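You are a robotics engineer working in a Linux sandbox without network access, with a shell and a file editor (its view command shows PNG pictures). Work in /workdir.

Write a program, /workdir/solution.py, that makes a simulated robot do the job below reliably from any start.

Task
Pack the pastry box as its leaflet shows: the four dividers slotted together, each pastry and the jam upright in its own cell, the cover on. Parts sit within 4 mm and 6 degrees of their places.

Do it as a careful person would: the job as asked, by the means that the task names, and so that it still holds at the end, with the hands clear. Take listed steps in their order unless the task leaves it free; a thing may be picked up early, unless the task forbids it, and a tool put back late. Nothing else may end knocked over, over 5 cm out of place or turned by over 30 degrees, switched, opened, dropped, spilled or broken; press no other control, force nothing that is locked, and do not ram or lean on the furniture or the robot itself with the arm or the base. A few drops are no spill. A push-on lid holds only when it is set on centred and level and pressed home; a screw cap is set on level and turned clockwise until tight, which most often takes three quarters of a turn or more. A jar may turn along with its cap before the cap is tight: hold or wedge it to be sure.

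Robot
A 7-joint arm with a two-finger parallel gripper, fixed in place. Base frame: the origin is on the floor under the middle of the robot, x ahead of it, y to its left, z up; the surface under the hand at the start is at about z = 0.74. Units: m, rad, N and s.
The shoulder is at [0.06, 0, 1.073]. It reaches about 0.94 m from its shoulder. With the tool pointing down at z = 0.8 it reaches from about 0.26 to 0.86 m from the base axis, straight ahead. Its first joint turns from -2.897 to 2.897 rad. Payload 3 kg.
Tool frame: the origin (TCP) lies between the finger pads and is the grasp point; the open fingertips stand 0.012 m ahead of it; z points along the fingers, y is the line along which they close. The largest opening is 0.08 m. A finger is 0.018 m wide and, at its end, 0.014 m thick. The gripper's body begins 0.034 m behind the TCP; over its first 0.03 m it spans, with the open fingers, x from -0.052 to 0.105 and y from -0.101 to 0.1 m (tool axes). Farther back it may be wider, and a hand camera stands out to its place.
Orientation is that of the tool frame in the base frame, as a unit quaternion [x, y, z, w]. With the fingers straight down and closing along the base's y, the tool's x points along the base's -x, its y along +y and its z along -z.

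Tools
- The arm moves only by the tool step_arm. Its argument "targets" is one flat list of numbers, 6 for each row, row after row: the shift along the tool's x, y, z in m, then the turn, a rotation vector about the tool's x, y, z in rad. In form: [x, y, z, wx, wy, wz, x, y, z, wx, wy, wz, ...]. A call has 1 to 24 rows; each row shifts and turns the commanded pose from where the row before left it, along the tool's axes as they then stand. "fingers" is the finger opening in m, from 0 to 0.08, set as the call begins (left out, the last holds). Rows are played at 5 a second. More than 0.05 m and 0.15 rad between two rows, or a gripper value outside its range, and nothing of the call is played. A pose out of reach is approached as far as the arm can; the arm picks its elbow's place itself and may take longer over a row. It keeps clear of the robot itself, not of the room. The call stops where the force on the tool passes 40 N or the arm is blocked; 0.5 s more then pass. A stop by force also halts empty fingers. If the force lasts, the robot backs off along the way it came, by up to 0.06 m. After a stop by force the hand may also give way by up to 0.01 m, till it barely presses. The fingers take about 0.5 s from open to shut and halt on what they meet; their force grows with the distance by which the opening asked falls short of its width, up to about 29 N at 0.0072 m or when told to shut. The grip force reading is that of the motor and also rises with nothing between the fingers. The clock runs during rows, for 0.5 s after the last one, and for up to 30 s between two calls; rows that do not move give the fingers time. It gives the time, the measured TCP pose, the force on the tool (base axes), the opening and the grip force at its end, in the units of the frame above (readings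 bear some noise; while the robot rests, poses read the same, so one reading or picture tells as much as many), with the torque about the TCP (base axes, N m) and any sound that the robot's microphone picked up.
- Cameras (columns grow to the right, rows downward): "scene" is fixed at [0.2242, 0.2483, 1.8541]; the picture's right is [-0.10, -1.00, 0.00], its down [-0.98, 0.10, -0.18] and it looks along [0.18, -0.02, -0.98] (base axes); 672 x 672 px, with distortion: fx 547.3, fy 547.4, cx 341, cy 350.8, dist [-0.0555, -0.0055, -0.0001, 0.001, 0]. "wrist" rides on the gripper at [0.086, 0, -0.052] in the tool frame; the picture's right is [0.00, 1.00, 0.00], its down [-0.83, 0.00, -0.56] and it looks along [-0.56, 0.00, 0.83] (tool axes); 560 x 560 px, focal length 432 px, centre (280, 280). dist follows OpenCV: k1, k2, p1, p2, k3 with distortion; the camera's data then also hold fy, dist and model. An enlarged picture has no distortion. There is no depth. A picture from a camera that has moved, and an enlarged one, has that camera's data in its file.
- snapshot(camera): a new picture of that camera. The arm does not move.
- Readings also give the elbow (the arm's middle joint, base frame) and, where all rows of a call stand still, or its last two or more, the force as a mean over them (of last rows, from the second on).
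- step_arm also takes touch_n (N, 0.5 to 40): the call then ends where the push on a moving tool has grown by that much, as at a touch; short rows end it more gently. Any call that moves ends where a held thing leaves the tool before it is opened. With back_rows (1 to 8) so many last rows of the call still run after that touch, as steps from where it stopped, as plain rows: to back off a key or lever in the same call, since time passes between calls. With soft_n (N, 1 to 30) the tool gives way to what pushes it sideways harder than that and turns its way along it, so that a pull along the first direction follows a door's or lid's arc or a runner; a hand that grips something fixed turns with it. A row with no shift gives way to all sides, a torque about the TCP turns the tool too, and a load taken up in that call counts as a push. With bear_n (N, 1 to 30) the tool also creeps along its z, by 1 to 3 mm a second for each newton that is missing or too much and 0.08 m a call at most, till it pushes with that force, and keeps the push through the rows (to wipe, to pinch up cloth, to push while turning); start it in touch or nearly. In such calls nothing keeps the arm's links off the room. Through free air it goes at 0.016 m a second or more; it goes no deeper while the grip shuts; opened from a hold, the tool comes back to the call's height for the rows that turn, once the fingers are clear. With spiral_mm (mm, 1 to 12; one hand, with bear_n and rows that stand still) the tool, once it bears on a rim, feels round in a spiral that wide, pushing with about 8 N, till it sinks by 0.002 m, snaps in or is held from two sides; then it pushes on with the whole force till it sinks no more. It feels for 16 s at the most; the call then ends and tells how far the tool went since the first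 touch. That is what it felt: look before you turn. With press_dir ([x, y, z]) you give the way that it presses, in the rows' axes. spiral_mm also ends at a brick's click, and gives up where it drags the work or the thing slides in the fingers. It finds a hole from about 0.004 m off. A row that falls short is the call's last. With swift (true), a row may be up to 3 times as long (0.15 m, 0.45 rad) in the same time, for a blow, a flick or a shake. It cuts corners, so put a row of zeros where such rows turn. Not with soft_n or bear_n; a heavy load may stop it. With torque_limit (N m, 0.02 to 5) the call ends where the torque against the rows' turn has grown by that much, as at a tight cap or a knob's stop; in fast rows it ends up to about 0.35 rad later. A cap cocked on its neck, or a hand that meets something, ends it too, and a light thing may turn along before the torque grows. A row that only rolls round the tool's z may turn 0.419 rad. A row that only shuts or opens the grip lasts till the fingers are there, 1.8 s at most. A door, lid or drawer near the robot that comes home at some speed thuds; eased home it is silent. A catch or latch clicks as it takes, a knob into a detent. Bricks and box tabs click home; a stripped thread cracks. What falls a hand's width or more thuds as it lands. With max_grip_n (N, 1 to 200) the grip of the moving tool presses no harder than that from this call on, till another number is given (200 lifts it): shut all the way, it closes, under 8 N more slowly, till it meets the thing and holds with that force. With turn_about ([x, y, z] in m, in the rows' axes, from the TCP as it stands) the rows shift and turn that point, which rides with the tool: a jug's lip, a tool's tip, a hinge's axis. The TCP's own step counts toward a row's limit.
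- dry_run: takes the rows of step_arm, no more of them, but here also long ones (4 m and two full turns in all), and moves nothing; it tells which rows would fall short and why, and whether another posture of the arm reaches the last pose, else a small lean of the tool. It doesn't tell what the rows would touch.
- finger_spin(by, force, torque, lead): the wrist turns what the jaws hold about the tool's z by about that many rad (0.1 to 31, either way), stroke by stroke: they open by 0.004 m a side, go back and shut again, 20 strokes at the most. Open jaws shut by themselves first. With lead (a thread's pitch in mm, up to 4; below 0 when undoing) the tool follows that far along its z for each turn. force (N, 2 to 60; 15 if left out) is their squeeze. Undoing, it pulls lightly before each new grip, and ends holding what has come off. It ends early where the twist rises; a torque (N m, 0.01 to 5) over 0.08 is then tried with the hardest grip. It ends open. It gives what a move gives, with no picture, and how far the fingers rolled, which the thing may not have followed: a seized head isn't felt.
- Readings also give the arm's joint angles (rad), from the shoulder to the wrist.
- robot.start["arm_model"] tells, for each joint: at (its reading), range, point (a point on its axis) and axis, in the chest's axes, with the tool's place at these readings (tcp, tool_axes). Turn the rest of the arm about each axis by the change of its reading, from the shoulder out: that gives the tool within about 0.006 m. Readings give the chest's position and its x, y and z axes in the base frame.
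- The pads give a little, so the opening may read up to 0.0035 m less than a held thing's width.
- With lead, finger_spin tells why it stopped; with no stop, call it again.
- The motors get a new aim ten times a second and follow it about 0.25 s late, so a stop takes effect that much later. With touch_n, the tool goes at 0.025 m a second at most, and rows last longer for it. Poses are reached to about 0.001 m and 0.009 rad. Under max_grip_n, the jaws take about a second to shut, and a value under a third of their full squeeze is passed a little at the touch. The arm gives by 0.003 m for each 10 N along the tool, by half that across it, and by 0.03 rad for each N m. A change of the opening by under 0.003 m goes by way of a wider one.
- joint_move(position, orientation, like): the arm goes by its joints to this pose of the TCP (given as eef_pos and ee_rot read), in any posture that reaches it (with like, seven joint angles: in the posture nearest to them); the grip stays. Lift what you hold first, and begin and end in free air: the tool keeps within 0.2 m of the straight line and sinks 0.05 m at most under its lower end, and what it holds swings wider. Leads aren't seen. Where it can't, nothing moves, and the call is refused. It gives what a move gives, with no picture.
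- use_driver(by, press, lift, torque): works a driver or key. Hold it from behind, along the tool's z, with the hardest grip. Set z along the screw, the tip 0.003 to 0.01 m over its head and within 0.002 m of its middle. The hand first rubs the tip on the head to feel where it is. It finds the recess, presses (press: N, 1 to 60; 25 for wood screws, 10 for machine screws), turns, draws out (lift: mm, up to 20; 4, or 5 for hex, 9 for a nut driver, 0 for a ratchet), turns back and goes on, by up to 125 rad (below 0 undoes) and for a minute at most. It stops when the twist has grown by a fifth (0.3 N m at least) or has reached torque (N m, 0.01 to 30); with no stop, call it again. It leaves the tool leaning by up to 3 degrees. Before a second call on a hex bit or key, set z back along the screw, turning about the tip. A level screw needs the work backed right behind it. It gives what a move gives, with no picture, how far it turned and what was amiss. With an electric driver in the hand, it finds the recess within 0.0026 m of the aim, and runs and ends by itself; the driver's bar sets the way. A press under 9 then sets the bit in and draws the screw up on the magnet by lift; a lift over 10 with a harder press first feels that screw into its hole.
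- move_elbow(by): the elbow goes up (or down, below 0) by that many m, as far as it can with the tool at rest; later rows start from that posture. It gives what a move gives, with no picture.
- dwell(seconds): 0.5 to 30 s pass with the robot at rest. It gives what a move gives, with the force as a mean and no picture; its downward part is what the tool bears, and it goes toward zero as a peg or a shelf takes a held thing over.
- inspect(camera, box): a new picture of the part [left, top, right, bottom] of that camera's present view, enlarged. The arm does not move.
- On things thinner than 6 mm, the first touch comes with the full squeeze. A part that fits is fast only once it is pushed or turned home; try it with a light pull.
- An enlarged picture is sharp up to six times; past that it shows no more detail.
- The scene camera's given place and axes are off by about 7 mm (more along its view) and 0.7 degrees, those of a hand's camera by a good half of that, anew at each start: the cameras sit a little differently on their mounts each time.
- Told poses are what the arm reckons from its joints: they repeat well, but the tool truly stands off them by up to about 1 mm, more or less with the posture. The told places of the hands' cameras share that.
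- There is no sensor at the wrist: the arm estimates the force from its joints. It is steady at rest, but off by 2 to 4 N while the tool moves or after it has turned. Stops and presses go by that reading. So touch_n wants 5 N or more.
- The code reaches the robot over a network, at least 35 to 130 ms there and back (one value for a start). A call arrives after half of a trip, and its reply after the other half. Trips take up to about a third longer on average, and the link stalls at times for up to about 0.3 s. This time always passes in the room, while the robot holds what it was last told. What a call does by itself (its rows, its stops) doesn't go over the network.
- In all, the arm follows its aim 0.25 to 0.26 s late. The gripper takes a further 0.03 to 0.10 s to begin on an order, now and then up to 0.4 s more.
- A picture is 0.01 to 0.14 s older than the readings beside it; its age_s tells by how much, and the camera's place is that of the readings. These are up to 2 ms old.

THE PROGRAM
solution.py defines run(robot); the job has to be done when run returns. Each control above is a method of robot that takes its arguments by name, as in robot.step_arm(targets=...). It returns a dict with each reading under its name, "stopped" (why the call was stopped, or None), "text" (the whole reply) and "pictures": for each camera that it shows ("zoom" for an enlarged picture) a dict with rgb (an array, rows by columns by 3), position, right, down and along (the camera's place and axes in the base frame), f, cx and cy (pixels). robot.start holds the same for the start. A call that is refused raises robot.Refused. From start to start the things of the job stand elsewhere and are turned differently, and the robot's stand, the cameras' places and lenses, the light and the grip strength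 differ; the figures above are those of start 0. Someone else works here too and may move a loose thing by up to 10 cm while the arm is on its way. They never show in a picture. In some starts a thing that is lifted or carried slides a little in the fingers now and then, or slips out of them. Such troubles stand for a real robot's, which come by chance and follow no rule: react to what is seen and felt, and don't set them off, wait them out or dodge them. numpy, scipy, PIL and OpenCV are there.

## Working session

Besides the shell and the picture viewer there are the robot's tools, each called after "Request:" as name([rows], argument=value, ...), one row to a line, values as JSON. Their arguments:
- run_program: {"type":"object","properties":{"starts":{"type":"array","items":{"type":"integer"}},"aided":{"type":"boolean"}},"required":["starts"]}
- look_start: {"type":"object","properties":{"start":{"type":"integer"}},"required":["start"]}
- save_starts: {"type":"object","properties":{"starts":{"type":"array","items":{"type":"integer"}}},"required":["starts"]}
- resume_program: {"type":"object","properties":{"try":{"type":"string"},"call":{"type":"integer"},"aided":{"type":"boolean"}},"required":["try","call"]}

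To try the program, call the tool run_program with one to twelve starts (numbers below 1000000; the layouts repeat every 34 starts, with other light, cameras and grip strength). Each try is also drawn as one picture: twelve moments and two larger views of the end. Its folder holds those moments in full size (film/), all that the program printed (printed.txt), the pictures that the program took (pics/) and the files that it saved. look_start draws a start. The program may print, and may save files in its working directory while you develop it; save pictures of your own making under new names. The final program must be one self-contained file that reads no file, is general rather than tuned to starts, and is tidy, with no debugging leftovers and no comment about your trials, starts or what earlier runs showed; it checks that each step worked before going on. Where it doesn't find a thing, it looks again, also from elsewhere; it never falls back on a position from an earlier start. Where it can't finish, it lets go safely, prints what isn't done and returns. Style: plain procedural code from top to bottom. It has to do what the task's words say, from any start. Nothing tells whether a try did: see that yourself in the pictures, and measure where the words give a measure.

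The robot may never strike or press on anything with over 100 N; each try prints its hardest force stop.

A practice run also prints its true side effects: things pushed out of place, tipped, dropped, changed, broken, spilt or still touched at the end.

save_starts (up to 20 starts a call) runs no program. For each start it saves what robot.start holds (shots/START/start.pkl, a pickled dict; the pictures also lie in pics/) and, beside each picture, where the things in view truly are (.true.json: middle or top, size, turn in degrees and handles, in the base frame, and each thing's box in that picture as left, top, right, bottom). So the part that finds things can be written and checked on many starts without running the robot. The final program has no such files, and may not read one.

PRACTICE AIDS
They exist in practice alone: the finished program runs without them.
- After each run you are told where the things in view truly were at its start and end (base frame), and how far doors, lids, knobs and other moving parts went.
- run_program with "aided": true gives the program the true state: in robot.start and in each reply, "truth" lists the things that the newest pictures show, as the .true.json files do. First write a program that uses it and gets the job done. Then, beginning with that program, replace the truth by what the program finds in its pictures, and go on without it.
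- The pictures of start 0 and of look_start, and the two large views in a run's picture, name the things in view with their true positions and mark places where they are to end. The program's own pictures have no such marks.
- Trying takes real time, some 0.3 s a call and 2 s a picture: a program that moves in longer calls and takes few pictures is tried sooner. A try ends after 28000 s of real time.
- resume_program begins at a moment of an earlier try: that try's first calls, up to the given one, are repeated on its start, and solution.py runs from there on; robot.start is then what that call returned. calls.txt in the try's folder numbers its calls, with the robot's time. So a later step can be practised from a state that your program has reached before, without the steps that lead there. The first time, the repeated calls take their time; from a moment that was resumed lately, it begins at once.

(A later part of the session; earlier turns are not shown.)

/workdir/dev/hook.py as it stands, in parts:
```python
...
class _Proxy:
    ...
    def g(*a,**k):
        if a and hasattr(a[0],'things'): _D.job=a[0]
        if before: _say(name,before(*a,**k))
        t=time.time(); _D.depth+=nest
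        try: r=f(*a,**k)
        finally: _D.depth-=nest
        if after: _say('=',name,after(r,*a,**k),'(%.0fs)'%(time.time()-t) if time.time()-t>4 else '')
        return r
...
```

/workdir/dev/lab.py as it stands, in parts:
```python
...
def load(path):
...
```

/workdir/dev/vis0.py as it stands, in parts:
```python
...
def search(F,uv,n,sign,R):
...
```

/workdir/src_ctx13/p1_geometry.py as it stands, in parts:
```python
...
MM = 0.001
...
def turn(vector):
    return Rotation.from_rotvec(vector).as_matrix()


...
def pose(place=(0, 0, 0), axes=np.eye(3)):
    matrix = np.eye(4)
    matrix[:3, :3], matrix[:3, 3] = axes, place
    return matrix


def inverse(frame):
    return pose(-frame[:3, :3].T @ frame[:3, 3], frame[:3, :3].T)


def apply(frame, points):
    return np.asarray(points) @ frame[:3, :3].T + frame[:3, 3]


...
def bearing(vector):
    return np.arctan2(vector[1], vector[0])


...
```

```bash
cd /workdir && awk '$1>=440 && $1<=525' runs/029_start2002/debug.txt | cut -c1-190; cat dev/pics.py
```

```text
447  894   refit look_over_box True box@[519 360 740] m0.86 s0.63 err[-0 1 1] 0deg moved 0.5 0.0
447  894   dividers 0.77/0.81 0.74/0.87 0.85/0.87 0.75/0.90
447  894   refit check_contents True brioc@[568 400 743] m0.81 s1.00 err[0 1 1] moved 1.2 0.0
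447  894   refit check_contents True swirl@[552 319 743] m0.82 s1.00 err[0 1 0] moved 0.3 0.0
447  894   refit check_contents True swirl@[487 402 743] m0.82 s1.00 err[-0 1 0] moved 0.4 0.0
447  894   refit check_contents True jam@[518 361 743] m0.83 s0.95 err[0 0 0] moved 0.7 0.0
447  894   refit check_contents True choco@[503 278 743] m0.86 s1.00 err[-0 0 1] -0deg moved 0.6 1.1
447  894   refit check_contents True brioc@[469 321 743] m0.87 s1.00 err[-0 0 1] moved 0.5 0.0
447  894   refit check_contents True crois@[601 358 743] m0.82 s0.96 err[0 1 0] 1deg moved 0.4 1.3
447  894   refit check_contents True choco@[538 443 743] m0.85 s1.00 err[-0 1 1] -1deg moved 3.1 0.3
447  894   refit check_contents True crois@[437 362 743] m0.80 s0.97 err[-0 1 0] -1deg moved 1.4 1.7
447  894   lose jam@[518 361 743] m0.83 s0.95 err[0 0 0]
447  894 = look_over_box 0.39 0.35 0.25 0.34 0.59 0.11 0.32 0.19 inf 0.19 0.73 0.23 0.26 (11s)
447  894 find_missing jam lost ['jam']
455  908   refit check_contents True brioc@[568 400 743] m0.88 s1.00 err[-0 1 1] moved 0.2 0.0
455  908   refit check_contents True swirl@[552 319 743] m0.80 s1.00 err[0 1 0] moved 0.1 0.0
455  908   refit check_contents True swirl@[487 402 743] m0.81 s1.00 err[-0 1 0] moved 0.1 0.0
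455  908   refit check_contents True choco@[502 279 743] m0.84 s1.00 err[-1 1 1] -1deg moved 0.6 0.6
455  908   refit check_contents True brioc@[469 321 743] m0.88 s1.00 err[-0 0 1] moved 0.2 0.0
455  908   refit check_contents True crois@[601 358 743] m0.84 s0.96 err[-0 1 0] 1deg moved 0.1 0.3
455  908   refit check_contents True choco@[537 443 743] m0.86 s1.00 err[-1 1 1] -1deg moved 0.1 0.0
455  908   refit check_contents True crois@[436 362 743] m0.81 s0.97 err[-1 1 0] -1deg moved 0.5 0.6
465  929   found jam@[518 361 743] m0.78 s0.94 err[-0 0 0] 
465  929 = find_missing [] (32s)
465  929 fill 10 chocolate roll ---------- real 1273s
470  953   grasp choco@[537 443 743] m0.86 s1.00 err[-1 1 1] -1deg u0 tip23 across0 lean0 spin-1.7 r0.65 cost3.5 gap58 
472  958     refit approach True choco@[538 442 743] m0.60 s1.00 err[-0 -0 1] -2deg moved 1.4 0.7
472  958     refit approach True choco@[538 442 743] m0.73 s1.00 err[-0 -0 1] -2deg moved 0.2 0.2
478  967     refit take_hold True choco@[538 441 743] m0.77 s0.62 err[-0 -1 1] -2deg moved 0.4 2.4
478  967   = grasp True gap 44.3 (8s)
478  967   nudge 
479  968     STOP stopped in row 4: the force on the tool changed by as much as was aske [0.5352 0.4410 0.7840] [-2.0 -0.8 7.4] 0.0329
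482  972       refit stands True box@[519 360 740] m0.73 s0.35 err[-0 0 1] 0deg moved 0.1 0.1
482  972       refit stands True choco@[535 445 748] m0.78 s0.99 err[-1 2 5] -1deg moved 3.4 1.6
482  972     = check_laid choco@[535 445 748] m0.78 s0.99 err[-1 2 5] -1deg misfit 1.42 off [-2.3 -2.8 4.4] -1.7 
482  972 fill 10 chocolate roll ---------- real 1301s
485  979   grasp choco@[535 444 748] m0.78 s0.99 err[-1 1 5] -1deg u0 tip23 across0 lean0 spin-1.7 r0.65 cost3.2 gap54 
487  984     refit approach True choco@[535 444 748] m0.80 s1.00 err[-1 1 5] -1deg moved 0.1 0.0
487  984     refit approach True choco@[536 444 748] m0.78 s1.00 err[-0 1 5] -1deg moved 0.7 0.0
493  999   = grasp False gap 53.9 (14s)
493  999 fill 10 chocolate roll ---------- real 1325s
497 1011   grasp choco@[536 445 748] m0.78 s1.00 err[-3 -0 5] -1deg u0 tip23 across0 lean0 spin1.5 r0.65 cost3.2 gap54 
499 1016     refit approach True choco@[539 444 748] m0.84 s1.00 err[0 -1 5] -1deg moved 3.8 0.1
499 1016     refit approach True choco@[539 445 748] m0.78 s1.00 err[0 0 5] -1deg moved 1.0 0.2
501 1017     refit approach True choco@[540 444 748] m0.82 s1.00 err[1 -1 5] -1deg moved 1.0 0.2
501 1017     refit approach True choco@[539 445 748] m0.77 s1.00 err[0 -0 5] -1deg moved 0.4 0.1
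505 1028     TRUE pastry box now [0.52, 0.361, 0.752] -142.0 0 nearest old 3 mm
507 1032   = grasp False gap 58.0 (13s)
507 1032 fill 10 chocolate roll ---------- real 1349s
511 1044   grasp choco@[541 446 748] m0.77 s1.00 err[0 -0 5] -2deg u0 tip23 across0 lean0 spin-1.7 r0.66 cost2.4 gap58 
513 1049     refit approach True choco@[539 448 748] m0.79 s1.00 err[-2 2 5] -1deg moved 3.2 0.9
513 1049     refit approach True choco@[540 448 748] m0.77 s1.00 err[-1 1 5] -1deg moved 0.9 0.1
517 1060     TRUE mini brioche now [0.471, 0.325, 0.762] 140.0 0 nearest old 5 mm
519 1064   = grasp False gap 58.0 (12s)
525 1077   refit look_over_box True box@[521 363 740] m0.82 s0.68 err[0 0 1] -0deg moved 1.7 0.3
525 1077   dividers 0.71/0.83 0.73/0.91 0.76/0.91 0.84/0.84
525 1077   refit check_contents True brioc@[571 403 743] m0.88 s1.00 err[-0 1 1] moved 0.6 0.0
525 1077   refit check_contents True swirl@[554 321 743] m0.82 s0.97 err[-0 0 0] moved 0.2 0.0
525 1077   refit check_contents True swirl@[490 406 743] m0.76 s0.98 err[0 1 0] moved 0.9 0.0
525 1077   refit check_contents True choco@[504 283 743] m0.85 s1.00 err[0 1 1] -1deg moved 0.4 0.1
525 1077   refit check_contents True brioc@[471 326 743] m0.92 s1.00 err[-0 1 1] moved 0.6 0.0
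525 1077   refit check_contents True crois@[603 360 743] m0.81 s0.99 err[0 -0 0] -0deg moved 0.1 0.1
525 1077   refit check_contents True choco@[542 447 748] m0.86 s1.00 err[-1 -1 5] -0deg moved 1.4 0.5
525 1077   refit check_contents True crois@[439 367 743] m0.78 s1.00 err[-1 1 0] -1deg moved 1.1 0.1
525 1077   refit check_contents True jam@[521 365 743] m0.85 s0.95 err[-0 1 0] moved 0.6 0.0
525 1077 = look_over_box 0.39 0.35 0.25 0.34 0.52 0.11 0.23 0.29 0.35 0.24 1.64 0.46 0.11 (8s)
525 1077 fill 13 cover ---------- real 1378s
# python dev/pics.py RUN size call... -> view/a.png (plain pictures)
import sys,pickle,glob,cv2,numpy as np
d=sorted(glob.glob('/workdir/runs/%s*'%sys.argv[1]))[0]; S=int(sys.argv[2]); ims=[]
L=pickle.load(open(d+'/calls.pkl','rb')); K=[i for i,l in enumerate(L) if l[0]=='snapshot']
for c in sys.argv[3:]:
    k=min((k for k in K if k>=int(c)),default=max(K)); im=cv2.resize(cv2.imdecode(L[k][2]['pictures']['wrist']['rgb'],1)[:,:,::-1],(S,S),interpolation=cv2.INTER_AREA).copy()
    cv2.putText(im,str(k),(3,13),0,0.45,(255,255,255),1,cv2.LINE_AA); ims.append(im)
cols=min(len(ims),max(1,1400//S))
while len(ims)%cols: ims.append(np.zeros_like(ims[0]))
cv2.imwrite('/workdir/view/a.png',np.vstack([np.hstack(ims[i:i+cols]) for i in range(0,len(ims),cols)]))
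```

```bash
cd /workdir && cat > dev/t74.py <<'E'
import glob,re,sys,numpy as np
R={}
for d in sorted(glob.glob('/workdir/runs/0[12]*')):
    try: T=open(d+'/debug.txt').read().split('\n')
    except Exception: continue
    run=int(d.split('/')[-1][:3])
    if run<int(sys.argv[1]): continue
    drop=None; g=None
    for l in T:
        m=re.search(r' grasp (\w+)@.* tip(\S+) across(\S+) lean(\S+)',l)
        if m: g=m.groups()
        m=re.search(r'= lower True drop (\S+)',l)
        if m: drop=float(m.group(1))
        if 'nudge' in l: drop=-1
        m=re.search(r'= check_laid (\w+)@.*err\[(\S+) (\S+) \S+\] ?(\S+deg)?.* misfit (\S+) off \[(\S+) (\S+) (\S+)\] (\S+)',l)
        if m and drop is not None and m.group(1) in('choco','crois','swirl','brioc','jam') and g:
            R.setdefault((m.group(1),g[1] if drop>=0 else 'nudge',int(g[2])%180 if m.group(1) in('choco','crois') else 0),[]).append((drop,float(m.group(5)),float(m.group(6)),float(m.group(7)),float(m.group(9)),d.split('/')[-1]))
for k in sorted(R):
    a=np.array([r[:5] for r in R[k]])
    print(k,len(a),'drop %.1f'%a[:,0].mean(),'rms x %.1f y %.1f yaw %.1f'%tuple(np.sqrt((a[:,2:]**2).mean(0))),'>.75: %d >1: %d'%((a[:,1]>.75).sum(),(a[:,1]>1).sum()),[(r[5][1:3]+r[5][9:],r[2:5]) for r in R[k] if r[1]>.75][:6])
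E
python dev/t74.py 17 | cut -c1-330; grep -n "chocolate" src/p2_models.py; sed -n '/^def crust/,/^def /p' src/p*.py
```

```text
('brioc', '27', 0) 35 drop 0.0 rms x 0.6 y 0.6 yaw 0.0 >.75: 0 >1: 0 []
('choco', '11', 90) 26 drop 12.7 rms x 0.7 y 1.0 yaw 1.8 >.75: 1 >1: 0 [('292001', (1.6, -2.1, -5.1))]
('choco', '13', 0) 4 drop 10.5 rms x 0.2 y 1.0 yaw 0.4 >.75: 0 >1: 0 []
('choco', '17', 0) 4 drop 11.4 rms x 0.6 y 1.2 yaw 0.5 >.75: 0 >1: 0 []
('choco', 'nudge', 0) 2 drop -1.0 rms x 3.2 y 2.0 yaw 2.7 >.75: 2 >1: 2 [('292001', (3.9, -0.7, -3.4)), ('292002', (-2.3, -2.8, -1.7))]
('crois', '14', 90) 35 drop 9.7 rms x 1.1 y 0.7 yaw 1.7 >.75: 0 >1: 0 []
('jam', '22', 0) 17 drop 0.2 rms x 0.4 y 0.7 yaw 0.0 >.75: 0 >1: 0 []
('jam', '32', 0) 1 drop 0.0 rms x 0.0 y 1.7 yaw 0.0 >.75: 0 >1: 0 []
('swirl', '18', 0) 33 drop 4.4 rms x 0.6 y 0.6 yaw 0.0 >.75: 0 >1: 0 []
('swirl', '22', 0) 1 drop 0.0 rms x 0.8 y 0.2 yaw 0.0 >.75: 0 >1: 0 []
19:PASTRIES = ("croissant", "swirl", "chocolate roll", "brioche", "jam")
20:ROWS = (("croissant", "swirl", "chocolate roll"),
22:        ("chocolate roll", "swirl", "croissant"))
24:          "croissant": 2, "swirl": 2, "chocolate roll": 2, "brioche": 2, "jam": 1}
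35:         "chocolate roll": [(29, (0.2, 3), (0.28, 0.75), (0.3, 3)), (0, (0.001, 0.1), (0.28, 0.75), (0.3, 3))],
243:          "croissant": croissant_model(), "chocolate roll": roll_model(), "swirl": swirl_model(),
def crust(kind):
    """Points all over the surface of a pastry."""
    faces = np.vstack([points[ConvexHull(points).simplices] for points, _ in MODELS[kind].lumps])
    shares = np.array([share for share in itertools.product(range(13), repeat=3) if sum(share) == 12]) / 12
    points = (shares @ faces).reshape(-1, 3)
    return points[np.unique(np.rint(points / (2.2 * MM)), axis=0, return_index=True)[1]]


def new_thing(kind, where):
```

```bash
cd /workdir && grep -h -A4 " nudge" runs/02[0-7]*/debug.txt | cut -c1-170 | grep -E "nudge|check_laid|STOP|lose" | head -30; sed -n '/^def roll_model/,/^def swirl_model/p' src/p2_models.py; grep -h TRUTH runs/02[1-9]*/debug.txt | grep -v '\[\]' | cut -c1-200
```

```text
def roll_model():
    sections = ((0, 1), (10, 0.99), (17, 0.94), (21, 0.85), (23.7, 0.62))
    lumps = [([slice_across(s * x, 0, 18.8 * k, 31 * k) + 13 * (1 - k) * Z
               for x, k in sections for s in (-1, 1)], BAKED)]
    edges = []
    for x, side in itertools.product((-11.7, 0, 11.7), (-1, 1)):
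        stripe = slice_across(x + side * 1.0, 0, 19.1, 31.3)[3:10]
        edges += 2 * curve(stripe + 0.1 * stripe[:, 1:2] * X, DARK, -side)
    blocks = [(0, 0, 11, 22, 16.5, 11), (0, 0, 14.5, 20, 9, 14.5)]
    return model(blocks, edges, baked(24, 19, 18), lumps, slack=0.9)


def round_blocks(radius, low, high):
    return [(0, 0, (low + high) / 2, radius * a, radius * b, (high - low) / 2)
            for a, b in ((0.9, 0.44), (0.71, 0.71), (0.44, 0.9))]


def swirl_model():
408  742 TRUTH ['lon 4.6mm 0deg t90', 'sho 0.8mm 1deg t7', 'sho 0.8mm 2deg t8', 'cho 2.3mm 2deg t7', 'swi 1.6mm 0deg t6', 'cro 2.2mm 1deg t7']
488  974 TRUTH ['cho 5.5mm 3deg t0']
409  796 TRUTH ['cho 3.4mm 1deg t0']
405  821 TRUTH ['swi 3.3mm 0deg t0']
390  744 TRUTH ['cho 3.6mm 4deg t0']
412  832 TRUTH ['lon 10.4mm 1deg t90', 'sho 1.4mm 1deg t4', 'cho 3.7mm 1deg t8', 'swi 2.2mm 0deg t6', 'cro 2.8mm 1deg t8']
485  988 TRUTH ['cro 1.1mm 4deg t0', 'swi 3.0mm 0deg t0']
294  655 TRUTH ? 'types.SimpleNamespace' object has no attribute 'last'
450  802 TRUTH ['cho 2.9mm 1deg t0']
386  741 TRUTH ['cro 1.7mm 9deg t0']
596 1186 TRUTH ? 'types.SimpleNamespace' object has no attribute 'last'
517 1012 TRUTH ? 'types.SimpleNamespace' object has no attribute 'last'
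547 1089 TRUTH ? 'types.SimpleNamespace' object has no attribute 'last'
578 1221 TRUTH ? 'types.SimpleNamespace' object has no attribute 'last'
520 1016 TRUTH ? 'types.SimpleNamespace' object has no attribute 'last'
451  910 TRUTH ? 'types.SimpleNamespace' object has no attribute 'last'
543 1152 TRUTH ['cho 7.4mm 4deg t0']
334  608 TRUTH ? 'types.SimpleNamespace' object has no attribute 'last'
392  707 TRUTH ['cro 1.2mm 4deg t0']
293  567 TRUTH ? 'types.SimpleNamespace' object has no attribute 'last'
2767 6202 TRUTH ? 'types.SimpleNamespace' object has no attribute 'last'
682 1301 TRUTH ['cro 2.9mm 1deg t0']
335  706 TRUTH ? 'types.SimpleNamespace' object has no attribute 'last'
942 2114 TRUTH ? 'types.SimpleNamespace' object has no attribute 'last'
722 1435 TRUTH ['lon 0.2mm 1deg t5']
978 1932 TRUTH ? 'types.SimpleNamespace' object has no attribute 'last'
127  267 TRUTH ? 'types.SimpleNamespace' object has no attribute 'last'
 77  177 TRUTH ? 'types.SimpleNamespace' object has no attribute 'last'
 98  229 TRUTH ? 'types.SimpleNamespace' object has no attribute 'last'
175  350 TRUTH ? 'types.SimpleNamespace' object has no attribute 'last'
120  249 TRUTH ? 'types.SimpleNamespace' object has no attribute 'last'
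178  368 TRUTH ? 'types.SimpleNamespace' object has no attribute 'last'
 98  220 TRUTH ? 'types.SimpleNamespace' object has no attribute 'last'
103  231 TRUTH ? 'types.SimpleNamespace' object has no attribute 'last'
 85  191 TRUTH ? 'types.SimpleNamespace' object has no attribute 'last'
 78  190 TRUTH ? 'types.SimpleNamespace' object has no attribute 'last'
163  330 TRUTH ? 'types.SimpleNamespace' object has no attribute 'last'
166  342 TRUTH ? 'types.SimpleNamespace' object has no attribute 'last'
669 1364 TRUTH ['cho 5.0mm 1deg t0']
550 1119 TRUTH ['cho 6.7mm 0deg t0']
1069 2368 TRUTH ['cov 166.8mm 13deg t10']
735 1554 TRUTH ['lon 1.1mm 2deg t5']
673 1422 TRUTH ['lon 0.7mm 0deg t7']
```

```bash
cd /workdir && grep -n "choco" runs/029_start2002/debug.txt | awk -F: '$1<400' | cut -c1-170 | tail -32; timeout 100 python dev/pics.py 029_start2002 460 447 477 482
```

```text
186:339  674   hold choco@[536 441 756] m0.80 s0.86 err[-0 1 0] -1deg tilt1 gap 36.9 
189:342  677     refit stands True choco@[535 440 743] m0.75 s1.00 err[0 0 1] -2deg moved 1.0 1.2
190:342  677   = check_laid choco@[535 440 743] m0.75 s1.00 err[0 0 1] -2deg misfit 0.20 off [0.1 0.6 0.0] -1.2 
220:386  757   refit check_contents None choco@[503 279 743] m0.00 s0.00 err[-0 1 1] -1deg moved 0.0 0.0
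223:386  757   refit check_contents None choco@[535 441 743] m0.00 s0.00 err[-3 -1 1] -1deg moved 0.0 0.0
261:447  894   refit check_contents True choco@[503 278 743] m0.86 s1.00 err[-0 0 1] -0deg moved 0.6 1.1
264:447  894   refit check_contents True choco@[538 443 743] m0.85 s1.00 err[-0 1 1] -1deg moved 3.1 0.3
272:455  908   refit check_contents True choco@[502 279 743] m0.84 s1.00 err[-1 1 1] -1deg moved 0.6 0.6
275:455  908   refit check_contents True choco@[537 443 743] m0.86 s1.00 err[-1 1 1] -1deg moved 0.1 0.0
279:465  929 fill 10 chocolate roll ---------- real 1273s
280:470  953   grasp choco@[537 443 743] m0.86 s1.00 err[-1 1 1] -1deg u0 tip23 across0 lean0 spin-1.7 r0.65 cost3.5 gap58 
281:472  958     refit approach True choco@[538 442 743] m0.60 s1.00 err[-0 -0 1] -2deg moved 1.4 0.7
282:472  958     refit approach True choco@[538 442 743] m0.73 s1.00 err[-0 -0 1] -2deg moved 0.2 0.2
283:478  967     refit take_hold True choco@[538 441 743] m0.77 s0.62 err[-0 -1 1] -2deg moved 0.4 2.4
288:482  972       refit stands True choco@[535 445 748] m0.78 s0.99 err[-1 2 5] -1deg moved 3.4 1.6
289:482  972     = check_laid choco@[535 445 748] m0.78 s0.99 err[-1 2 5] -1deg misfit 1.42 off [-2.3 -2.8 4.4] -1.7 
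290:482  972 fill 10 chocolate roll ---------- real 1301s
291:485  979   grasp choco@[535 444 748] m0.78 s0.99 err[-1 1 5] -1deg u0 tip23 across0 lean0 spin-1.7 r0.65 cost3.2 gap54 
292:487  984     refit approach True choco@[535 444 748] m0.80 s1.00 err[-1 1 5] -1deg moved 0.1 0.0
293:487  984     refit approach True choco@[536 444 748] m0.78 s1.00 err[-0 1 5] -1deg moved 0.7 0.0
295:493  999 fill 10 chocolate roll ---------- real 1325s
296:497 1011   grasp choco@[536 445 748] m0.78 s1.00 err[-3 -0 5] -1deg u0 tip23 across0 lean0 spin1.5 r0.65 cost3.2 gap54 
297:499 1016     refit approach True choco@[539 444 748] m0.84 s1.00 err[0 -1 5] -1deg moved 3.8 0.1
298:499 1016     refit approach True choco@[539 445 748] m0.78 s1.00 err[0 0 5] -1deg moved 1.0 0.2
299:501 1017     refit approach True choco@[540 444 748] m0.82 s1.00 err[1 -1 5] -1deg moved 1.0 0.2
300:501 1017     refit approach True choco@[539 445 748] m0.77 s1.00 err[0 -0 5] -1deg moved 0.4 0.1
303:507 1032 fill 10 chocolate roll ---------- real 1349s
304:511 1044   grasp choco@[541 446 748] m0.77 s1.00 err[0 -0 5] -2deg u0 tip23 across0 lean0 spin-1.7 r0.66 cost2.4 gap58 
305:513 1049     refit approach True choco@[539 448 748] m0.79 s1.00 err[-2 2 5] -1deg moved 3.2 0.9
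306:513 1049     refit approach True choco@[540 448 748] m0.77 s1.00 err[-1 1 5] -1deg moved 0.9 0.1
314:525 1077   refit check_contents True choco@[504 283 743] m0.85 s1.00 err[0 1 1] -1deg moved 0.4 0.1
317:525 1077   refit check_contents True choco@[542 447 748] m0.86 s1.00 err[-1 -1 5] -0deg moved 1.4 0.5
```

View /workdir/view/a.png

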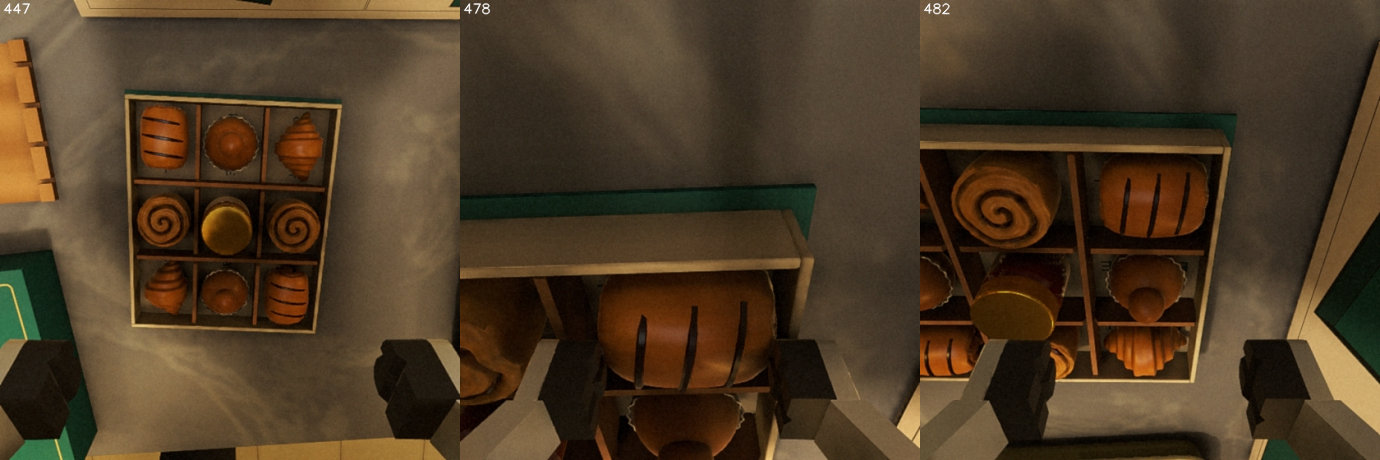

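```bash
cd /workdir && cat src/p3_vision.py
```

```text
# ---------------------------------------------------------------- fitting models to pictures

MOUNT = pose((0.0864, 0, -0.0519), turn(-0.597 * Y) @ turn(np.pi / 2 * Z))
SLIDING = np.eye(6)[[0, 1, 5]]
FREE = np.eye(6)
GLARE = 5.25


def new_view(picture, tcp, gap):
    """A hand-camera picture with the tool pose at which it was taken."""
    told = Rotation.from_matrix(np.array([picture[k] for k in ("right", "down", "along")]).T).as_matrix()
    light = cv2.GaussianBlur(picture["rgb"].astype(np.float32), (0, 0), 0.6) + 8
    red, green, blue = np.log(light).transpose(2, 0, 1)
    maps = np.dstack([(red + green) / 2, red - green, green - blue])
    return SimpleNamespace(tool=pose(tcp, told @ MOUNT[:3, :3].T), gap=gap, f=picture["f"],
                           centre=np.array([picture["cx"], picture["cy"]]) - 0.5,
                           maps=maps, usual=np.median(maps[:400:4, ::4], axis=(0, 1)))


def eye(job, view):
    return view.tool @ job.mount


def project(job, view, points):
    local = apply(inverse(eye(job, view)), points)
    return view.f * local[..., :2] / np.maximum(local[..., 2:], 1e-4) + view.centre


def sample(view, pixels):
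    pixels = np.clip(pixels, -1, 2000).astype(np.float32)
    return cv2.remap(view.maps, pixels[..., 0], pixels[..., 1], cv2.INTER_LINEAR,
                     borderMode=cv2.BORDER_REPLICATE)


def behind(frame, blocks, points, camera):
    """Which points have one of these blocks between them and the camera."""
    start = apply(inverse(frame), points)[:, None] - blocks[:, :3]
    ray = (apply(inverse(frame), camera) - blocks[:, :3]) - start
    ray[np.abs(ray) < 1e-9] = 1e-9
    a, b = (-blocks[:, 3:] - start) / ray, (blocks[:, 3:] - start) / ray
    return (np.maximum(np.minimum(a, b).max(2), 0) < np.minimum(np.maximum(a, b).min(2), 1)).any(1)


def grown(blocks, by):
    return blocks + np.r_[0, 0, 0, by, by, by]


def in_sight(job, view, points, thing=None):
    """Which points are in the picture and not hidden by the fingers or by other known things."""
    camera = eye(job, view)[:3, 3]
    pixels = project(job, view, points)
    clear = ((pixels > 4) & (pixels < np.array(view.maps.shape[1::-1]) - 5)).all(1)
    if clear.any():
        clear &= ~behind(view.tool, grown(finger_blocks(view.gap), job.doubt), points, camera)
        for other in job.things:
            if other is not thing and (np.linalg.norm(points[:, :2] - other.pose[:2, 3], axis=1).min()
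                                       < 1.5 * MODELS[other.kind].size + 0.08):
                clear &= ~behind(other.pose, grown(MODELS[other.kind].blocks, -0.2 * MM), points, camera)
    return clear


def near_picture(job, view, thing):
    local = apply(inverse(eye(job, view)), thing.pose[:3, 3])
    return np.abs(local[:2]).max() < local[2] * view.centre[0] / view.f + 1.8 * MODELS[thing.kind].size


def contours(job, thing, view):
    """The outlines of the thing's lumps in a view, as pixel polygons with their points in space."""
    found = []
    for points, contrast in MODELS[thing.kind].lumps:
        points = apply(thing.pose, points)
        pixels = project(job, view, points).astype(np.float32)
        order = cv2.convexHull(pixels, returnPoints=False)[:, 0]
        found.append((pixels[order], points[order], contrast))
    return found


def visible_edges(job, thing, view):
    """Edge rows of the thing, in the base frame, that the thing itself does not hide."""
    shape, camera = MODELS[thing.kind], eye(job, view)[:3, 3]
    rows = shape.edges.copy()
    rows[:, :3] = apply(thing.pose, rows[:, :3])
    rows[:, 3:9] = (rows[:, 3:9].reshape(-1, 3) @ thing.pose[:3, :3].T).reshape(-1, 6)
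    rows = [rows[~behind(thing.pose, grown(shape.blocks, -0.3 * MM), rows[:, :3], camera)]]
    lumps = contours(job, thing, view)
    for polygon, points, contrast in lumps:
        loop = np.vstack([points, points[:1]])
        run = np.r_[0, np.cumsum(np.linalg.norm(np.cross(np.diff(loop, axis=0), unit(points - camera)), axis=1))]
        at = np.arange(0, run[-1], 2 * MM)
        spots, ahead, back = (np.c_[tuple(np.interp((at + d) % run[-1], run, loop[:, k]) for k in range(3))]
                              for d in (0, 0.5 * MM, -0.5 * MM))
        tangent = unit(ahead - back)
        out = unit(np.cross(tangent, spots - camera))
        out *= np.sign(np.sum(out * (spots - points.mean(0)), axis=1, keepdims=True))
        beside = project(job, view, spots + 0.7 * MM * out)
        free = [not any(other is not polygon and cv2.pointPolygonTest(other, tuple(p), False) > 0
                        for other, _, _ in lumps) for p in beside]
        rows.append(np.c_[spots, tangent, out, np.full(len(at), contrast)][free])
    return np.vstack(rows)


def probe(job, thing, views, reach):
    """Looks across every visible edge of the thing for how strong an edge lies at each offset."""
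    offsets = np.linspace(-reach, reach, 41)
    parts, share = [], 0
    for view in views:
        if not near_picture(job, view, thing):
            continue
        rows = visible_edges(job, thing, view)
        rays = rows[:, :3] - eye(job, view)[:3, 3]
        across = np.cross(rows[:, 3:6], unit(rays))
        keep = in_sight(job, view, rows[:, :3], thing) & (np.linalg.norm(across, axis=1) > 0.25)
        if not keep.any():
            continue
        share = max(share, keep.mean())
        rows, across = rows[keep], unit(across[keep])
        across *= np.where(np.sum(across * rows[:, 6:9], axis=1, keepdims=True) < 0, -1, 1)
        grain = np.linalg.norm(rays[keep], axis=1) / view.f
        here = project(job, view, rows[:, :3])
        normal = (project(job, view, rows[:, :3] + MM * across) - here) / MM
        along = (project(job, view, rows[:, :3] + MM * rows[:, 3:6]) - here) * 0.7
        half = np.maximum(grain, max(reach / 16, MODELS[thing.kind].slack / 2))[:, None]
        change = 0
        for side, slide in itertools.product((-1, 1), (-1, 0, 1)):
            pixels = (here + slide * along)[:, None] + (offsets + side * half)[..., None] * normal[:, None]
            change = change + side * sample(view, pixels) / 3
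        weights = CONTRASTS[rows[:, 9].astype(int)][:, None]
        strength = np.sum(np.dstack([change, np.abs(change)]) * weights, axis=2)
        parts.append((rows[:, :3], across, np.maximum(strength, 0), grain))
    if not parts:
        return None
    points, across, strength, grain = (np.concatenate(p) for p in zip(*parts))
    return SimpleNamespace(points=points, across=across, strength=strength, offsets=offsets, share=share,
                           noise=np.hypot(0.7 * grain, MODELS[thing.kind].slack))


def peaks(found):
    """Offset and strength of the best edge near each probed point."""
    offsets, strength = found.offsets, found.strength
    best = np.argmax((strength * (1 - 0.6 * (offsets / offsets[-1]) ** 2))[:, 1:-1], axis=1) + 1
    near = np.abs(np.arange(len(offsets)) - best[:, None]) <= 4
    top = strength[np.arange(len(best)), best]
    mass = near * np.maximum(strength - 0.7 * top[:, None], 0) + 1e-9
    return mass @ offsets / mass.sum(1), top


def solve(slopes, offset, strength, noise, stiffness):
    """Robust least squares for the steps that bring the probed points onto their edges."""
    step = np.zeros(slopes.shape[1])
    for scale in (20, 6, 3, 1.5, 1, 1):
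        miss = (offset - slopes @ step) / noise
        weight = strength ** 2 / (strength ** 2 + 0.01) / (1 + (miss / scale) ** 2) ** 2 / noise ** 2
        step = np.linalg.solve(slopes.T @ (slopes * weight[:, None]) + np.diag(stiffness),
                               slopes.T @ (weight * offset))
    return step


def vote(slopes, found):
    """The step, out of a grid of them, that puts the most points on an edge."""
    count, reach = slopes.shape[1], found.offsets[-1]
    ticks = {1: 33, 2: 25, 3: 13, 4: 7}.get(count, 5)
    steps = np.array(list(itertools.product(np.linspace(-1, 1, ticks), repeat=count))) * 0.75 * reach
    worth = ndimage.maximum_filter1d(found.strength / (found.strength + 0.15), 2 * (12 // ticks) + 1, axis=1)
    worth = ndimage.gaussian_filter1d(worth, 1.0, axis=1)
    pick = np.arange(0, len(worth), 1 + len(worth) // 700)
    index = np.clip(np.rint(steps @ slopes[pick].T * (20 / reach) + 20).astype(int), 0, 40)
    return steps[np.argmax(worth[pick, index].mean(1) - 0.01 * np.sum((steps / reach) ** 2, axis=1))]


def slopes_of(found, origin):
    return np.c_[found.across, np.cross(found.points - origin, found.across)]


def moved(frame, twist, origin):
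    axes = turn(twist[3:])
    return pose(origin + twist[:3] + axes @ (frame[:3, 3] - origin), axes @ frame[:3, :3])


def fit(job, thing, views, reach=4 * MM, ways=SLIDING, origin=None):
    """Moves the thing, in the given ways, onto the pictures' edges; notes how well it matches."""
    shape = MODELS[thing.kind]
    if not shape.period and thing.pose[2, 2] ** 2 > 0.99 and ways is SLIDING:
        ways = ways[:2]
    ways = ways * np.repeat([1, 1 / shape.size], 3)
    thing.match = thing.seen = 0.0
    fine = 2
    while fine >= 0:
        least = max(1.5 * MM, 2.5 * shape.slack)
        found = probe(job, thing, views, max(reach, least))
        if found is None or len(found.points) < 10:
            return thing
        centre = thing.pose[:3, 3] if origin is None else origin
        slopes = slopes_of(found, centre) @ ways.T
        if reach > least:
            thing.pose = moved(thing.pose, vote(slopes, found) @ ways, centre)
            reach *= 0.45
        else:
            if fine and len(ways):
                step = solve(slopes, *peaks(found), found.noise, np.full(len(ways), MM ** -2))
                thing.pose = moved(thing.pose, step @ ways, centre)
            fine -= 1
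    offset, strength = peaks(found)
    hits = np.minimum(strength / 0.12, 1) * np.exp(-0.5 * (offset / found.noise) ** 2)
    telling = (found.across @ thing.pose[:3, :3][:, np.abs(thing.pose[2, :3]) < 0.75]) ** 2
    thing.match = np.sqrt(hits.mean() * np.min(hits @ telling / (telling.sum(0) + 1)))
    thing.seen = found.share
    return thing


def likeness(job, thing, views):
    """From 0 to 1, how well the top and the foot of a pastry have the lines and the colour of its kind."""
    def facing(view):
        return unit(eye(job, view)[:3, 3] - spots[12, 12]) @ thing.pose[:3, 2] * (1 if height else -1)

    misses, steps = [], np.arange(-12, 13)
    for height, lines, redness, yellowness in FACES[thing.kind]:
        spots = apply(thing.pose, np.dstack([*np.meshgrid(steps, steps), np.full((25, 25), height)]) * MM)
        shown = [(view, sample(view, project(job, view, spots)).transpose(2, 0, 1)) for view in views
                 if facing(view) > 0.35 and in_sight(job, view, spots[::8, ::8].reshape(-1, 3), thing).mean() > 0.9]
        if shown:
            view, (light, red, yellow) = max(shown, key=lambda it: facing(it[0]) - 3 * max(0, np.median(it[1][0]) - GLARE))
            depth = max(np.percentile(ndimage.grey_closing(light, (5, 5)) - light, 90), 0.002)
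            red, yellow = np.median(red) - job.neutral[1], np.median(yellow) - job.neutral[2]
            miss = [np.log(depth / np.clip(depth, *lines)), (red - np.clip(red, *redness)) / 0.2,
                    (yellow - np.clip(yellow, *yellowness)) / 0.4]
            misses.append(np.linalg.norm(miss) * min(1, (facing(view) / 0.85) ** 2))
    return np.exp(-sum(misses)) if misses else 0.85


def read_heading(job, thing, views):
    """Turns the box or the cover half round if its print shows that it faces the other way."""
    spots, lighter = np.array(PRINTS[thing.kind]) * MM, 0
    for view in views:
        pair = apply(thing.pose, np.array([spots, spots * (-1, -1, 1)]))
        light = sample(view, project(job, view, pair))[..., 0]
        lighter += np.sum((light[0] - light[1])[in_sight(job, view, pair[0], thing)
                                                & in_sight(job, view, pair[1], thing)])
    if lighter < 0:
        thing.pose = turned_round(thing.pose)


def read_slots(job, thing, views):
    """Turns a flat divider half round if its slots show along its other edge."""
    slot, side = SLOTS[thing.kind]
    spots = np.array([[(s * slot + aside, 0, side * z) for s in (-1, 1) for z in (3, 5, 7)]
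                      for aside in (0, -6, 6)]) * MM
    clearer, turned = 0, thing.pose @ pose(axes=turn(np.pi * Y))
    for view in views:
        pair = np.array([apply(frame, spots) for frame in (thing.pose, turned)])
        if in_sight(job, view, pair.reshape(-1, 3), thing).mean() > 0.7:
            own, other = (sample(view, project(job, view, points)) for points in pair)
            clearer += np.abs(own[0] - own[1:].mean(0)).sum() - np.abs(other[0] - other[1:].mean(0)).sum()
    if clearer < 0:
        thing.pose = turned


def calibrate(job, box, views):
    """Finds how the camera sits on its mount, and the counter's height, from views of the box."""
    twins = [fit(job, new_thing("box", box.pose), [view], 14 * MM) for view in views]
    pairs = [(view, twin.pose) for view, twin in zip(views, twins) if twin.match > 0.2 and twin.seen > 0.35]
    if len(pairs) < 5:
        return 0
    for stage in range(7):
        slopes, parts = [], []
        for view, start in pairs:
            found = probe(job, new_thing("box", start), [view], (3 if stage < 3 else 1.5) * MM)
            lag = np.sum((apply(box.pose @ inverse(start), found.points) - found.points) * found.across, axis=1)
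            camera = eye(job, view)
            own = slopes_of(found, camera[:3, 3]).reshape(-1, 3) @ camera[:3, :3]
            slopes.append(np.c_[slopes_of(found, box.pose[:3, 3])[:, [0, 1, 2, 5]], -own.reshape(-1, 6)])
            offset, strength = peaks(found)
            parts.append((offset - lag, strength, found.noise))
        step = solve(np.vstack(slopes), *(np.concatenate(p) for p in zip(*parts)), np.full(10, 1e4))
        box.pose = moved(box.pose, np.r_[step[:3], 0, 0, step[3]], box.pose[:3, 3])
        job.mount = job.mount @ pose(step[4:7], turn(step[7:]))
        agree = [fit(job, new_thing("box", box.pose), [view], 0, FREE[:0]).match for view, _ in pairs]
        pairs = [(view, box.pose) for (view, _), match in zip(pairs, agree)
                 if stage != 3 or match > 0.7 * np.median(agree)]
    job.table = box.pose[2, 3]
    return sum(match > 0.55 for match in agree)
```

```bash
cd /workdir && awk '$1>=342 && $1<=366' runs/029_start2002/debug.txt | cut -c1-170; cat > /tmp/q.py <<'E'
import pickle,sys,numpy as np
L=pickle.load(open(sys.argv[1]+'/calls.pkl','rb')); last=None
for i in range(int(sys.argv[3]),int(sys.argv[4])):
    n,k,r=L[i]
    T=[(u['centre'],u['yaw'],u['tilt']) for u in r.get('truth') or [] if sys.argv[2] in u['name']]
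    print(i,n[:4],np.round(r.get('eef_pos',[]),4),r.get('finger_gap'),np.round(r.get('wrist_force',[]),1),T if T!=last else '') if (T and T!=last) or len(sys.argv)>5 else 0
    last=T or last
E
timeout 100 python /tmp/q.py runs/029_start2002 choco 338 390
```

```text
342  677     refit stands True box@[519 360 740] m0.85 s0.23 err[-0 1 1] 0deg moved 0.3 0.1
342  677     refit stands True choco@[535 440 743] m0.75 s1.00 err[0 0 1] -2deg moved 1.0 1.2
342  677   = check_laid choco@[535 440 743] m0.75 s1.00 err[0 0 1] -2deg misfit 0.20 off [0.1 0.6 0.0] -1.2 
342  677 fill 11 swirl ---------- real 1036s
346  686   grasp swirl@[632 -48 740] m0.80 s0.98 err[1 0 0] u0 tip18 across165 lean0 spin1.4 r0.57 cost0.5 gap57 
348  690     refit approach True swirl@[631 -48 740] m0.89 s1.00 err[0 0 0] moved 0.5 0.0
348  690     refit approach True swirl@[631 -48 740] m0.84 s1.00 err[0 0 0] moved 0.2 0.0
348  690     refit approach True pan@[722 105 740] m0.84 s0.59 err[-1 -0 -0] 0deg moved 0.2 0.0
354  700     refit take_hold True swirl@[632 -49 740] m0.78 s0.73 err[-0 0 0] moved 1.1 0.0
354  700   = grasp True gap 40.3 (10s)
357  707   hold swirl@[486 402 794] m0.78 s0.73 err[-0 1 0] gap 40.3 
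357  707   refit check_box True box@[520 360 740] m0.92 s0.14 err[1 1 1] 1deg moved 1.0 0.3
360  711   hold swirl@[486 401 747] m0.78 s0.73 err[-1 0 0] tilt1 gap 40.3 
360  711   = lower True drop 4.1 off [-0.6 -0.5 -0.4] F [-0.9 -0.6 0.2] (4s)
363  714     refit stands True box@[519 360 740] m0.94 s0.18 err[-0 1 1] 1deg moved 0.7 0.1
363  714     refit stands True swirl@[487 402 743] m0.84 s0.91 err[-0 1 0] moved 1.5 0.0
363  714   = check_laid swirl@[487 402 743] m0.84 s0.91 err[-0 1 0] misfit 0.19 off [-0.7 0.1 0.0] 0.0 
363  714 fill 12 croissant ---------- real 1066s
338 step [0.5353 0.4405 0.7793] 0.0369 [1.2 0.3 0.4] [([0.503, 0.278, 0.758], -142.0, 0), ([0.536, 0.44, 0.771], -141.0, 1)]
340 step [0.5353 0.4405 0.7794] 0.045 [1.1 0.1 0.6] [([0.503, 0.278, 0.758], -142.0, 0), ([0.535, 0.44, 0.758], -141.0, 0)]
361 step [0.486  0.4012 0.7773] 0.0484 [-0.4 -0.6 -0.6] [([0.503, 0.278, 0.758], -142.0, 0), ([0.538, 0.442, 0.758], -142.0, 0)]
```

```bash
cd /workdir && sed -n '/^def finger_blocks/,/^def /p' src/p2_models.py; sed -n '/^def croissant_model/,/^def roll_model/p;/^def round_blocks/,/^MODELS/p' src/p2_models.py; sed -n '/^def ground/,/^def /p;/^def settle/,/^def /p' src/p*.py
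cat > dev/t75.py <<'E'
exec(open('/workdir/dev/lab.py').read())
import gc
NM={'mini chocolate roll':'cho','mini cinnamon swirl':'swi','mini croissant':'cro','mini brioche':'bri','mini jam pot':'jam'}
for d in sorted(sum([glob.glob('/workdir/runs/%s*'%a) for a in sys.argv[1:]],[])):
    try: L=pickle.load(open(d+'/calls.pkl','rb'))
    except Exception: continue
    box=None; cells={}; out=[]
    for i,(n,k,r) in enumerate(L):
        if 'eef_pos' in r: tool=pose(r['eef_pos'],Rotation.from_quat(r['ee_rot']).as_matrix())
        T=r.get('truth') or []
        for u in T:
            if u['name']=='pastry box': box=pose(np.r_[u['centre'][:2],.74],turn(np.radians(u['yaw'])*Z))
        if box is None: continue
        for u in T:
            if u['name'] in NM and u['tilt']<8 and u['centre'][2]<.7655:
                p=apply(inverse(box),u['centre'])[:2]/MM; c=tuple(np.rint(p/(63,53)).astype(int))
                if max(map(abs,c))>1: continue
                key=(u['name'],c)
                if key in cells and np.linalg.norm(cells[key][0]-p)>2.0 and i-cells[key][1]<30 and i-cells[key][2]>8:
                    t=inverse(box)@tool; tc=np.rint(t[:2,3]/MM/(63,53)).astype(int)
                    out.append('%d %s%s d%s tool%s z%.0f dir%.0f gap%.0f'%(i,NM[u['name']],list(map(int,c)),np.round(p-cells[key][0]).astype(int),list(map(int,tc)),t[2,3]/MM-15,np.degrees(bearing(t[:3,1]))%180,r.get('finger_gap',0)/MM))
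                cells[key]=(p,i,cells[key][2] if key in cells else i)
    print(os.path.basename(d),' | '.join(out[:5])); del L; gc.collect()
E
timeout 550 python dev/t75.py 021 022 027 029
```

```text
def finger_blocks(gap):
    blocks = []
    for s in (-1, 1):
        blocks += [(0, s * (gap / 2 + 7 * MM), 1.5 * MM, 9 * MM, 7 * MM, 10.5 * MM),
                   (0, s * (gap / 2 + 12 * MM), -13 * MM, 10 * MM, 8 * MM, 5 * MM),
                   (0, s * (gap / 2 + 17 * MM), -29 * MM, 10.5 * MM, 9.5 * MM, 11 * MM)]
    return np.array(blocks)


def croissant_model():
    bands = ((6.1, 0.07, 0, 18.7, 31.2, 1), (11.3, 0.08, 0.5, 15.1, 26.5, 1.08), (16.5, 0.14, 1.6, 11.7, 20, 1.11),
             (20, 0.16, 3, 8.2, 16.3, 1.18), (23.5, 0.05, 4.8, 5.3, 10.8, 1.25), (27, 0, 7.3, 1.6, 5.3, 2.4))
    lumps, edges, near, lean = [], [], 0, 0
    for far, slant, middle, width, height, taper in bands:
        outer = slice_across(far, middle, width, height, slant)
        inner = slice_across(near, middle - 0.3 * (taper - 1) * width, taper * width, taper * height, lean)
        for s in (-1, 1):
            lumps.append(([inner * (s, 1, 1), outer * (s, 1, 1)], BAKED))
            edges += curve(outer[1:12] * (s, 1, 1), PLAIN) if far < 21 else []
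        near, lean = far, slant
    blocks = [(0, 0, 12, 7, 17, 12), (0, 0, 15, 7, 10, 15), (0, 1, 9, 16, 11, 9), (0, 5, 4, 25, 5, 4)]
    return model(blocks, edges, baked(23, 17, 18), lumps, period=2 * np.pi, slack=0.75)


def roll_model():
def round_blocks(radius, low, high):
    return [(0, 0, (low + high) / 2, radius * a, radius * b, (high - low) / 2)
            for a, b in ((0.9, 0.44), (0.71, 0.71), (0.44, 0.9))]


def swirl_model():
    lumps = [([ring(r, z) for r, z in ((19, 0), (20.7, 5), (21, 15), (20.3, 26.5), (18, 29))], BAKED)]
    return model(round_blocks(21, 0, 28), curve(ring(20.8, 26, 36), BRIGHT), baked(21, 21, 18), lumps,
                 period=0, slack=0.9)


def brioche_model():
    body = ((16.5, 0), (20.2, 13), (19.6, 17), (17, 21.5), (12.5, 25), (7, 27))
    knob = [ring(9.1 * np.cos(a), 30.8 + 8.2 * np.sin(a), 20) for a in np.linspace(-0.8, 1.4, 7)]
    lumps = [([ring(r, z) for r, z in body], BAKED), (knob, BAKED)]
    edges = curve(ring(19.8, 14.5, 24), BAKED)
    return model(round_blocks(20, 0, 17) + round_blocks(9, 17, 37), edges, baked(20, 20, 18), lumps,
                 period=0, slack=0.9)


def jam_model():
    lumps = [([ring(19, 0), ring(20, 2), ring(20, 30)], PLAIN),
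             ([ring(19.5, 33), ring(19.5, 41), ring(18.6, 42)], PLAIN)]
    edges = curve(ring(19, 41.9, 24), PLAIN) + curve(ring(19.6, 33, 24), PLAIN)
    return model(round_blocks(20, 0, 41.5), edges, lumps=lumps, period=0, slack=0.7)


MODELS = {"box": box_model(), "cover": cover_model(), "pan": pan_model(), "rack": rack_model(),
def ground(job, place):
    """The height of what a thing at this place stands on."""
    for kind, half, height in (("box", (93, 78), 3), ("pan", (115, 128), 1.3), ("rack", (68, 62), 2)):
        holder = known(job, kind)
        if holder and np.all(np.abs(apply(inverse(holder.pose), place)[:2]) < np.array(half) * MM):
            return job.table + height * MM
    return job.table


def settle(job, thing):
def settle(job, thing):
    """Sets a part's height by what it stands on."""
    if thing.kind in DIVIDERS + PASTRIES:
        rest = max(MODELS[thing.kind].rests, key=lambda rest: rest[2, :3] @ thing.pose[2, :3])
        thing.pose = shifted(thing.pose, (ground(job, thing.pose[:3, 3]) + rest[2, 3] - thing.pose[2, 3]) * Z)
    return thing


def judge(job, thing, views, reach, ways=SLIDING):
021_start0 
021_start10 
021_start11 336 cho[-1, -1] d[-2  0] tool[0, -1] z22 dir179 gap49
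021_start12 
021_start14 
021_start15 
021_start16 
021_start19 
021_start23 361 swi[0, 1] d[-2 -1] tool[0, 1] z21 dir180 gap40
021_start3 
021_start4 228 swi[0, 1] d[-3  1] tool[0, 1] z23 dir0 gap40 | 469 swi[0, -1] d[2 2] tool[0, -1] z23 dir180 gap40
022_start0 
022_start10 
022_start16 
022_start18 278 bri[-1, 0] d[ 1 -5] tool[-1, 0] z27 dir180 gap18
022_start20 
022_start21 
022_start22 
022_start24 309 bri[-1, 0] d[8 1] tool[-1, 0] z27 dir90 gap18
022_start25 
022_start26 
029_start10 
029_start142 
029_start2000 
029_start2001 451 cho[1, 1] d[ 2 -1] tool[1, 1] z31 dir1 gap0 | 480 cho[1, 1] d[-2  1] tool[1, 1] z28 dir180 gap36 | 481 cho[1, 1] d[2 0] tool[1, 1] z29 dir180 gap50 | 495 cho[1, 1] d[ 2 -1] tool[1, 1] z31 dir177 gap0
029_start2002 361 cho[-1, -1] d[-4  0] tool[0, -1] z22 dir1 gap48 | 479 cho[-1, -1] d[ 3 -1] tool[-1, -1] z29 dir2 gap33 | 491 cho[-1, -1] d[-4  0] tool[-1, -1] z31 dir179 gap0
029_start2003 
029_start2006 
029_start2011 
029_start23 
029_start32 
029_start35 
029_start54 
```

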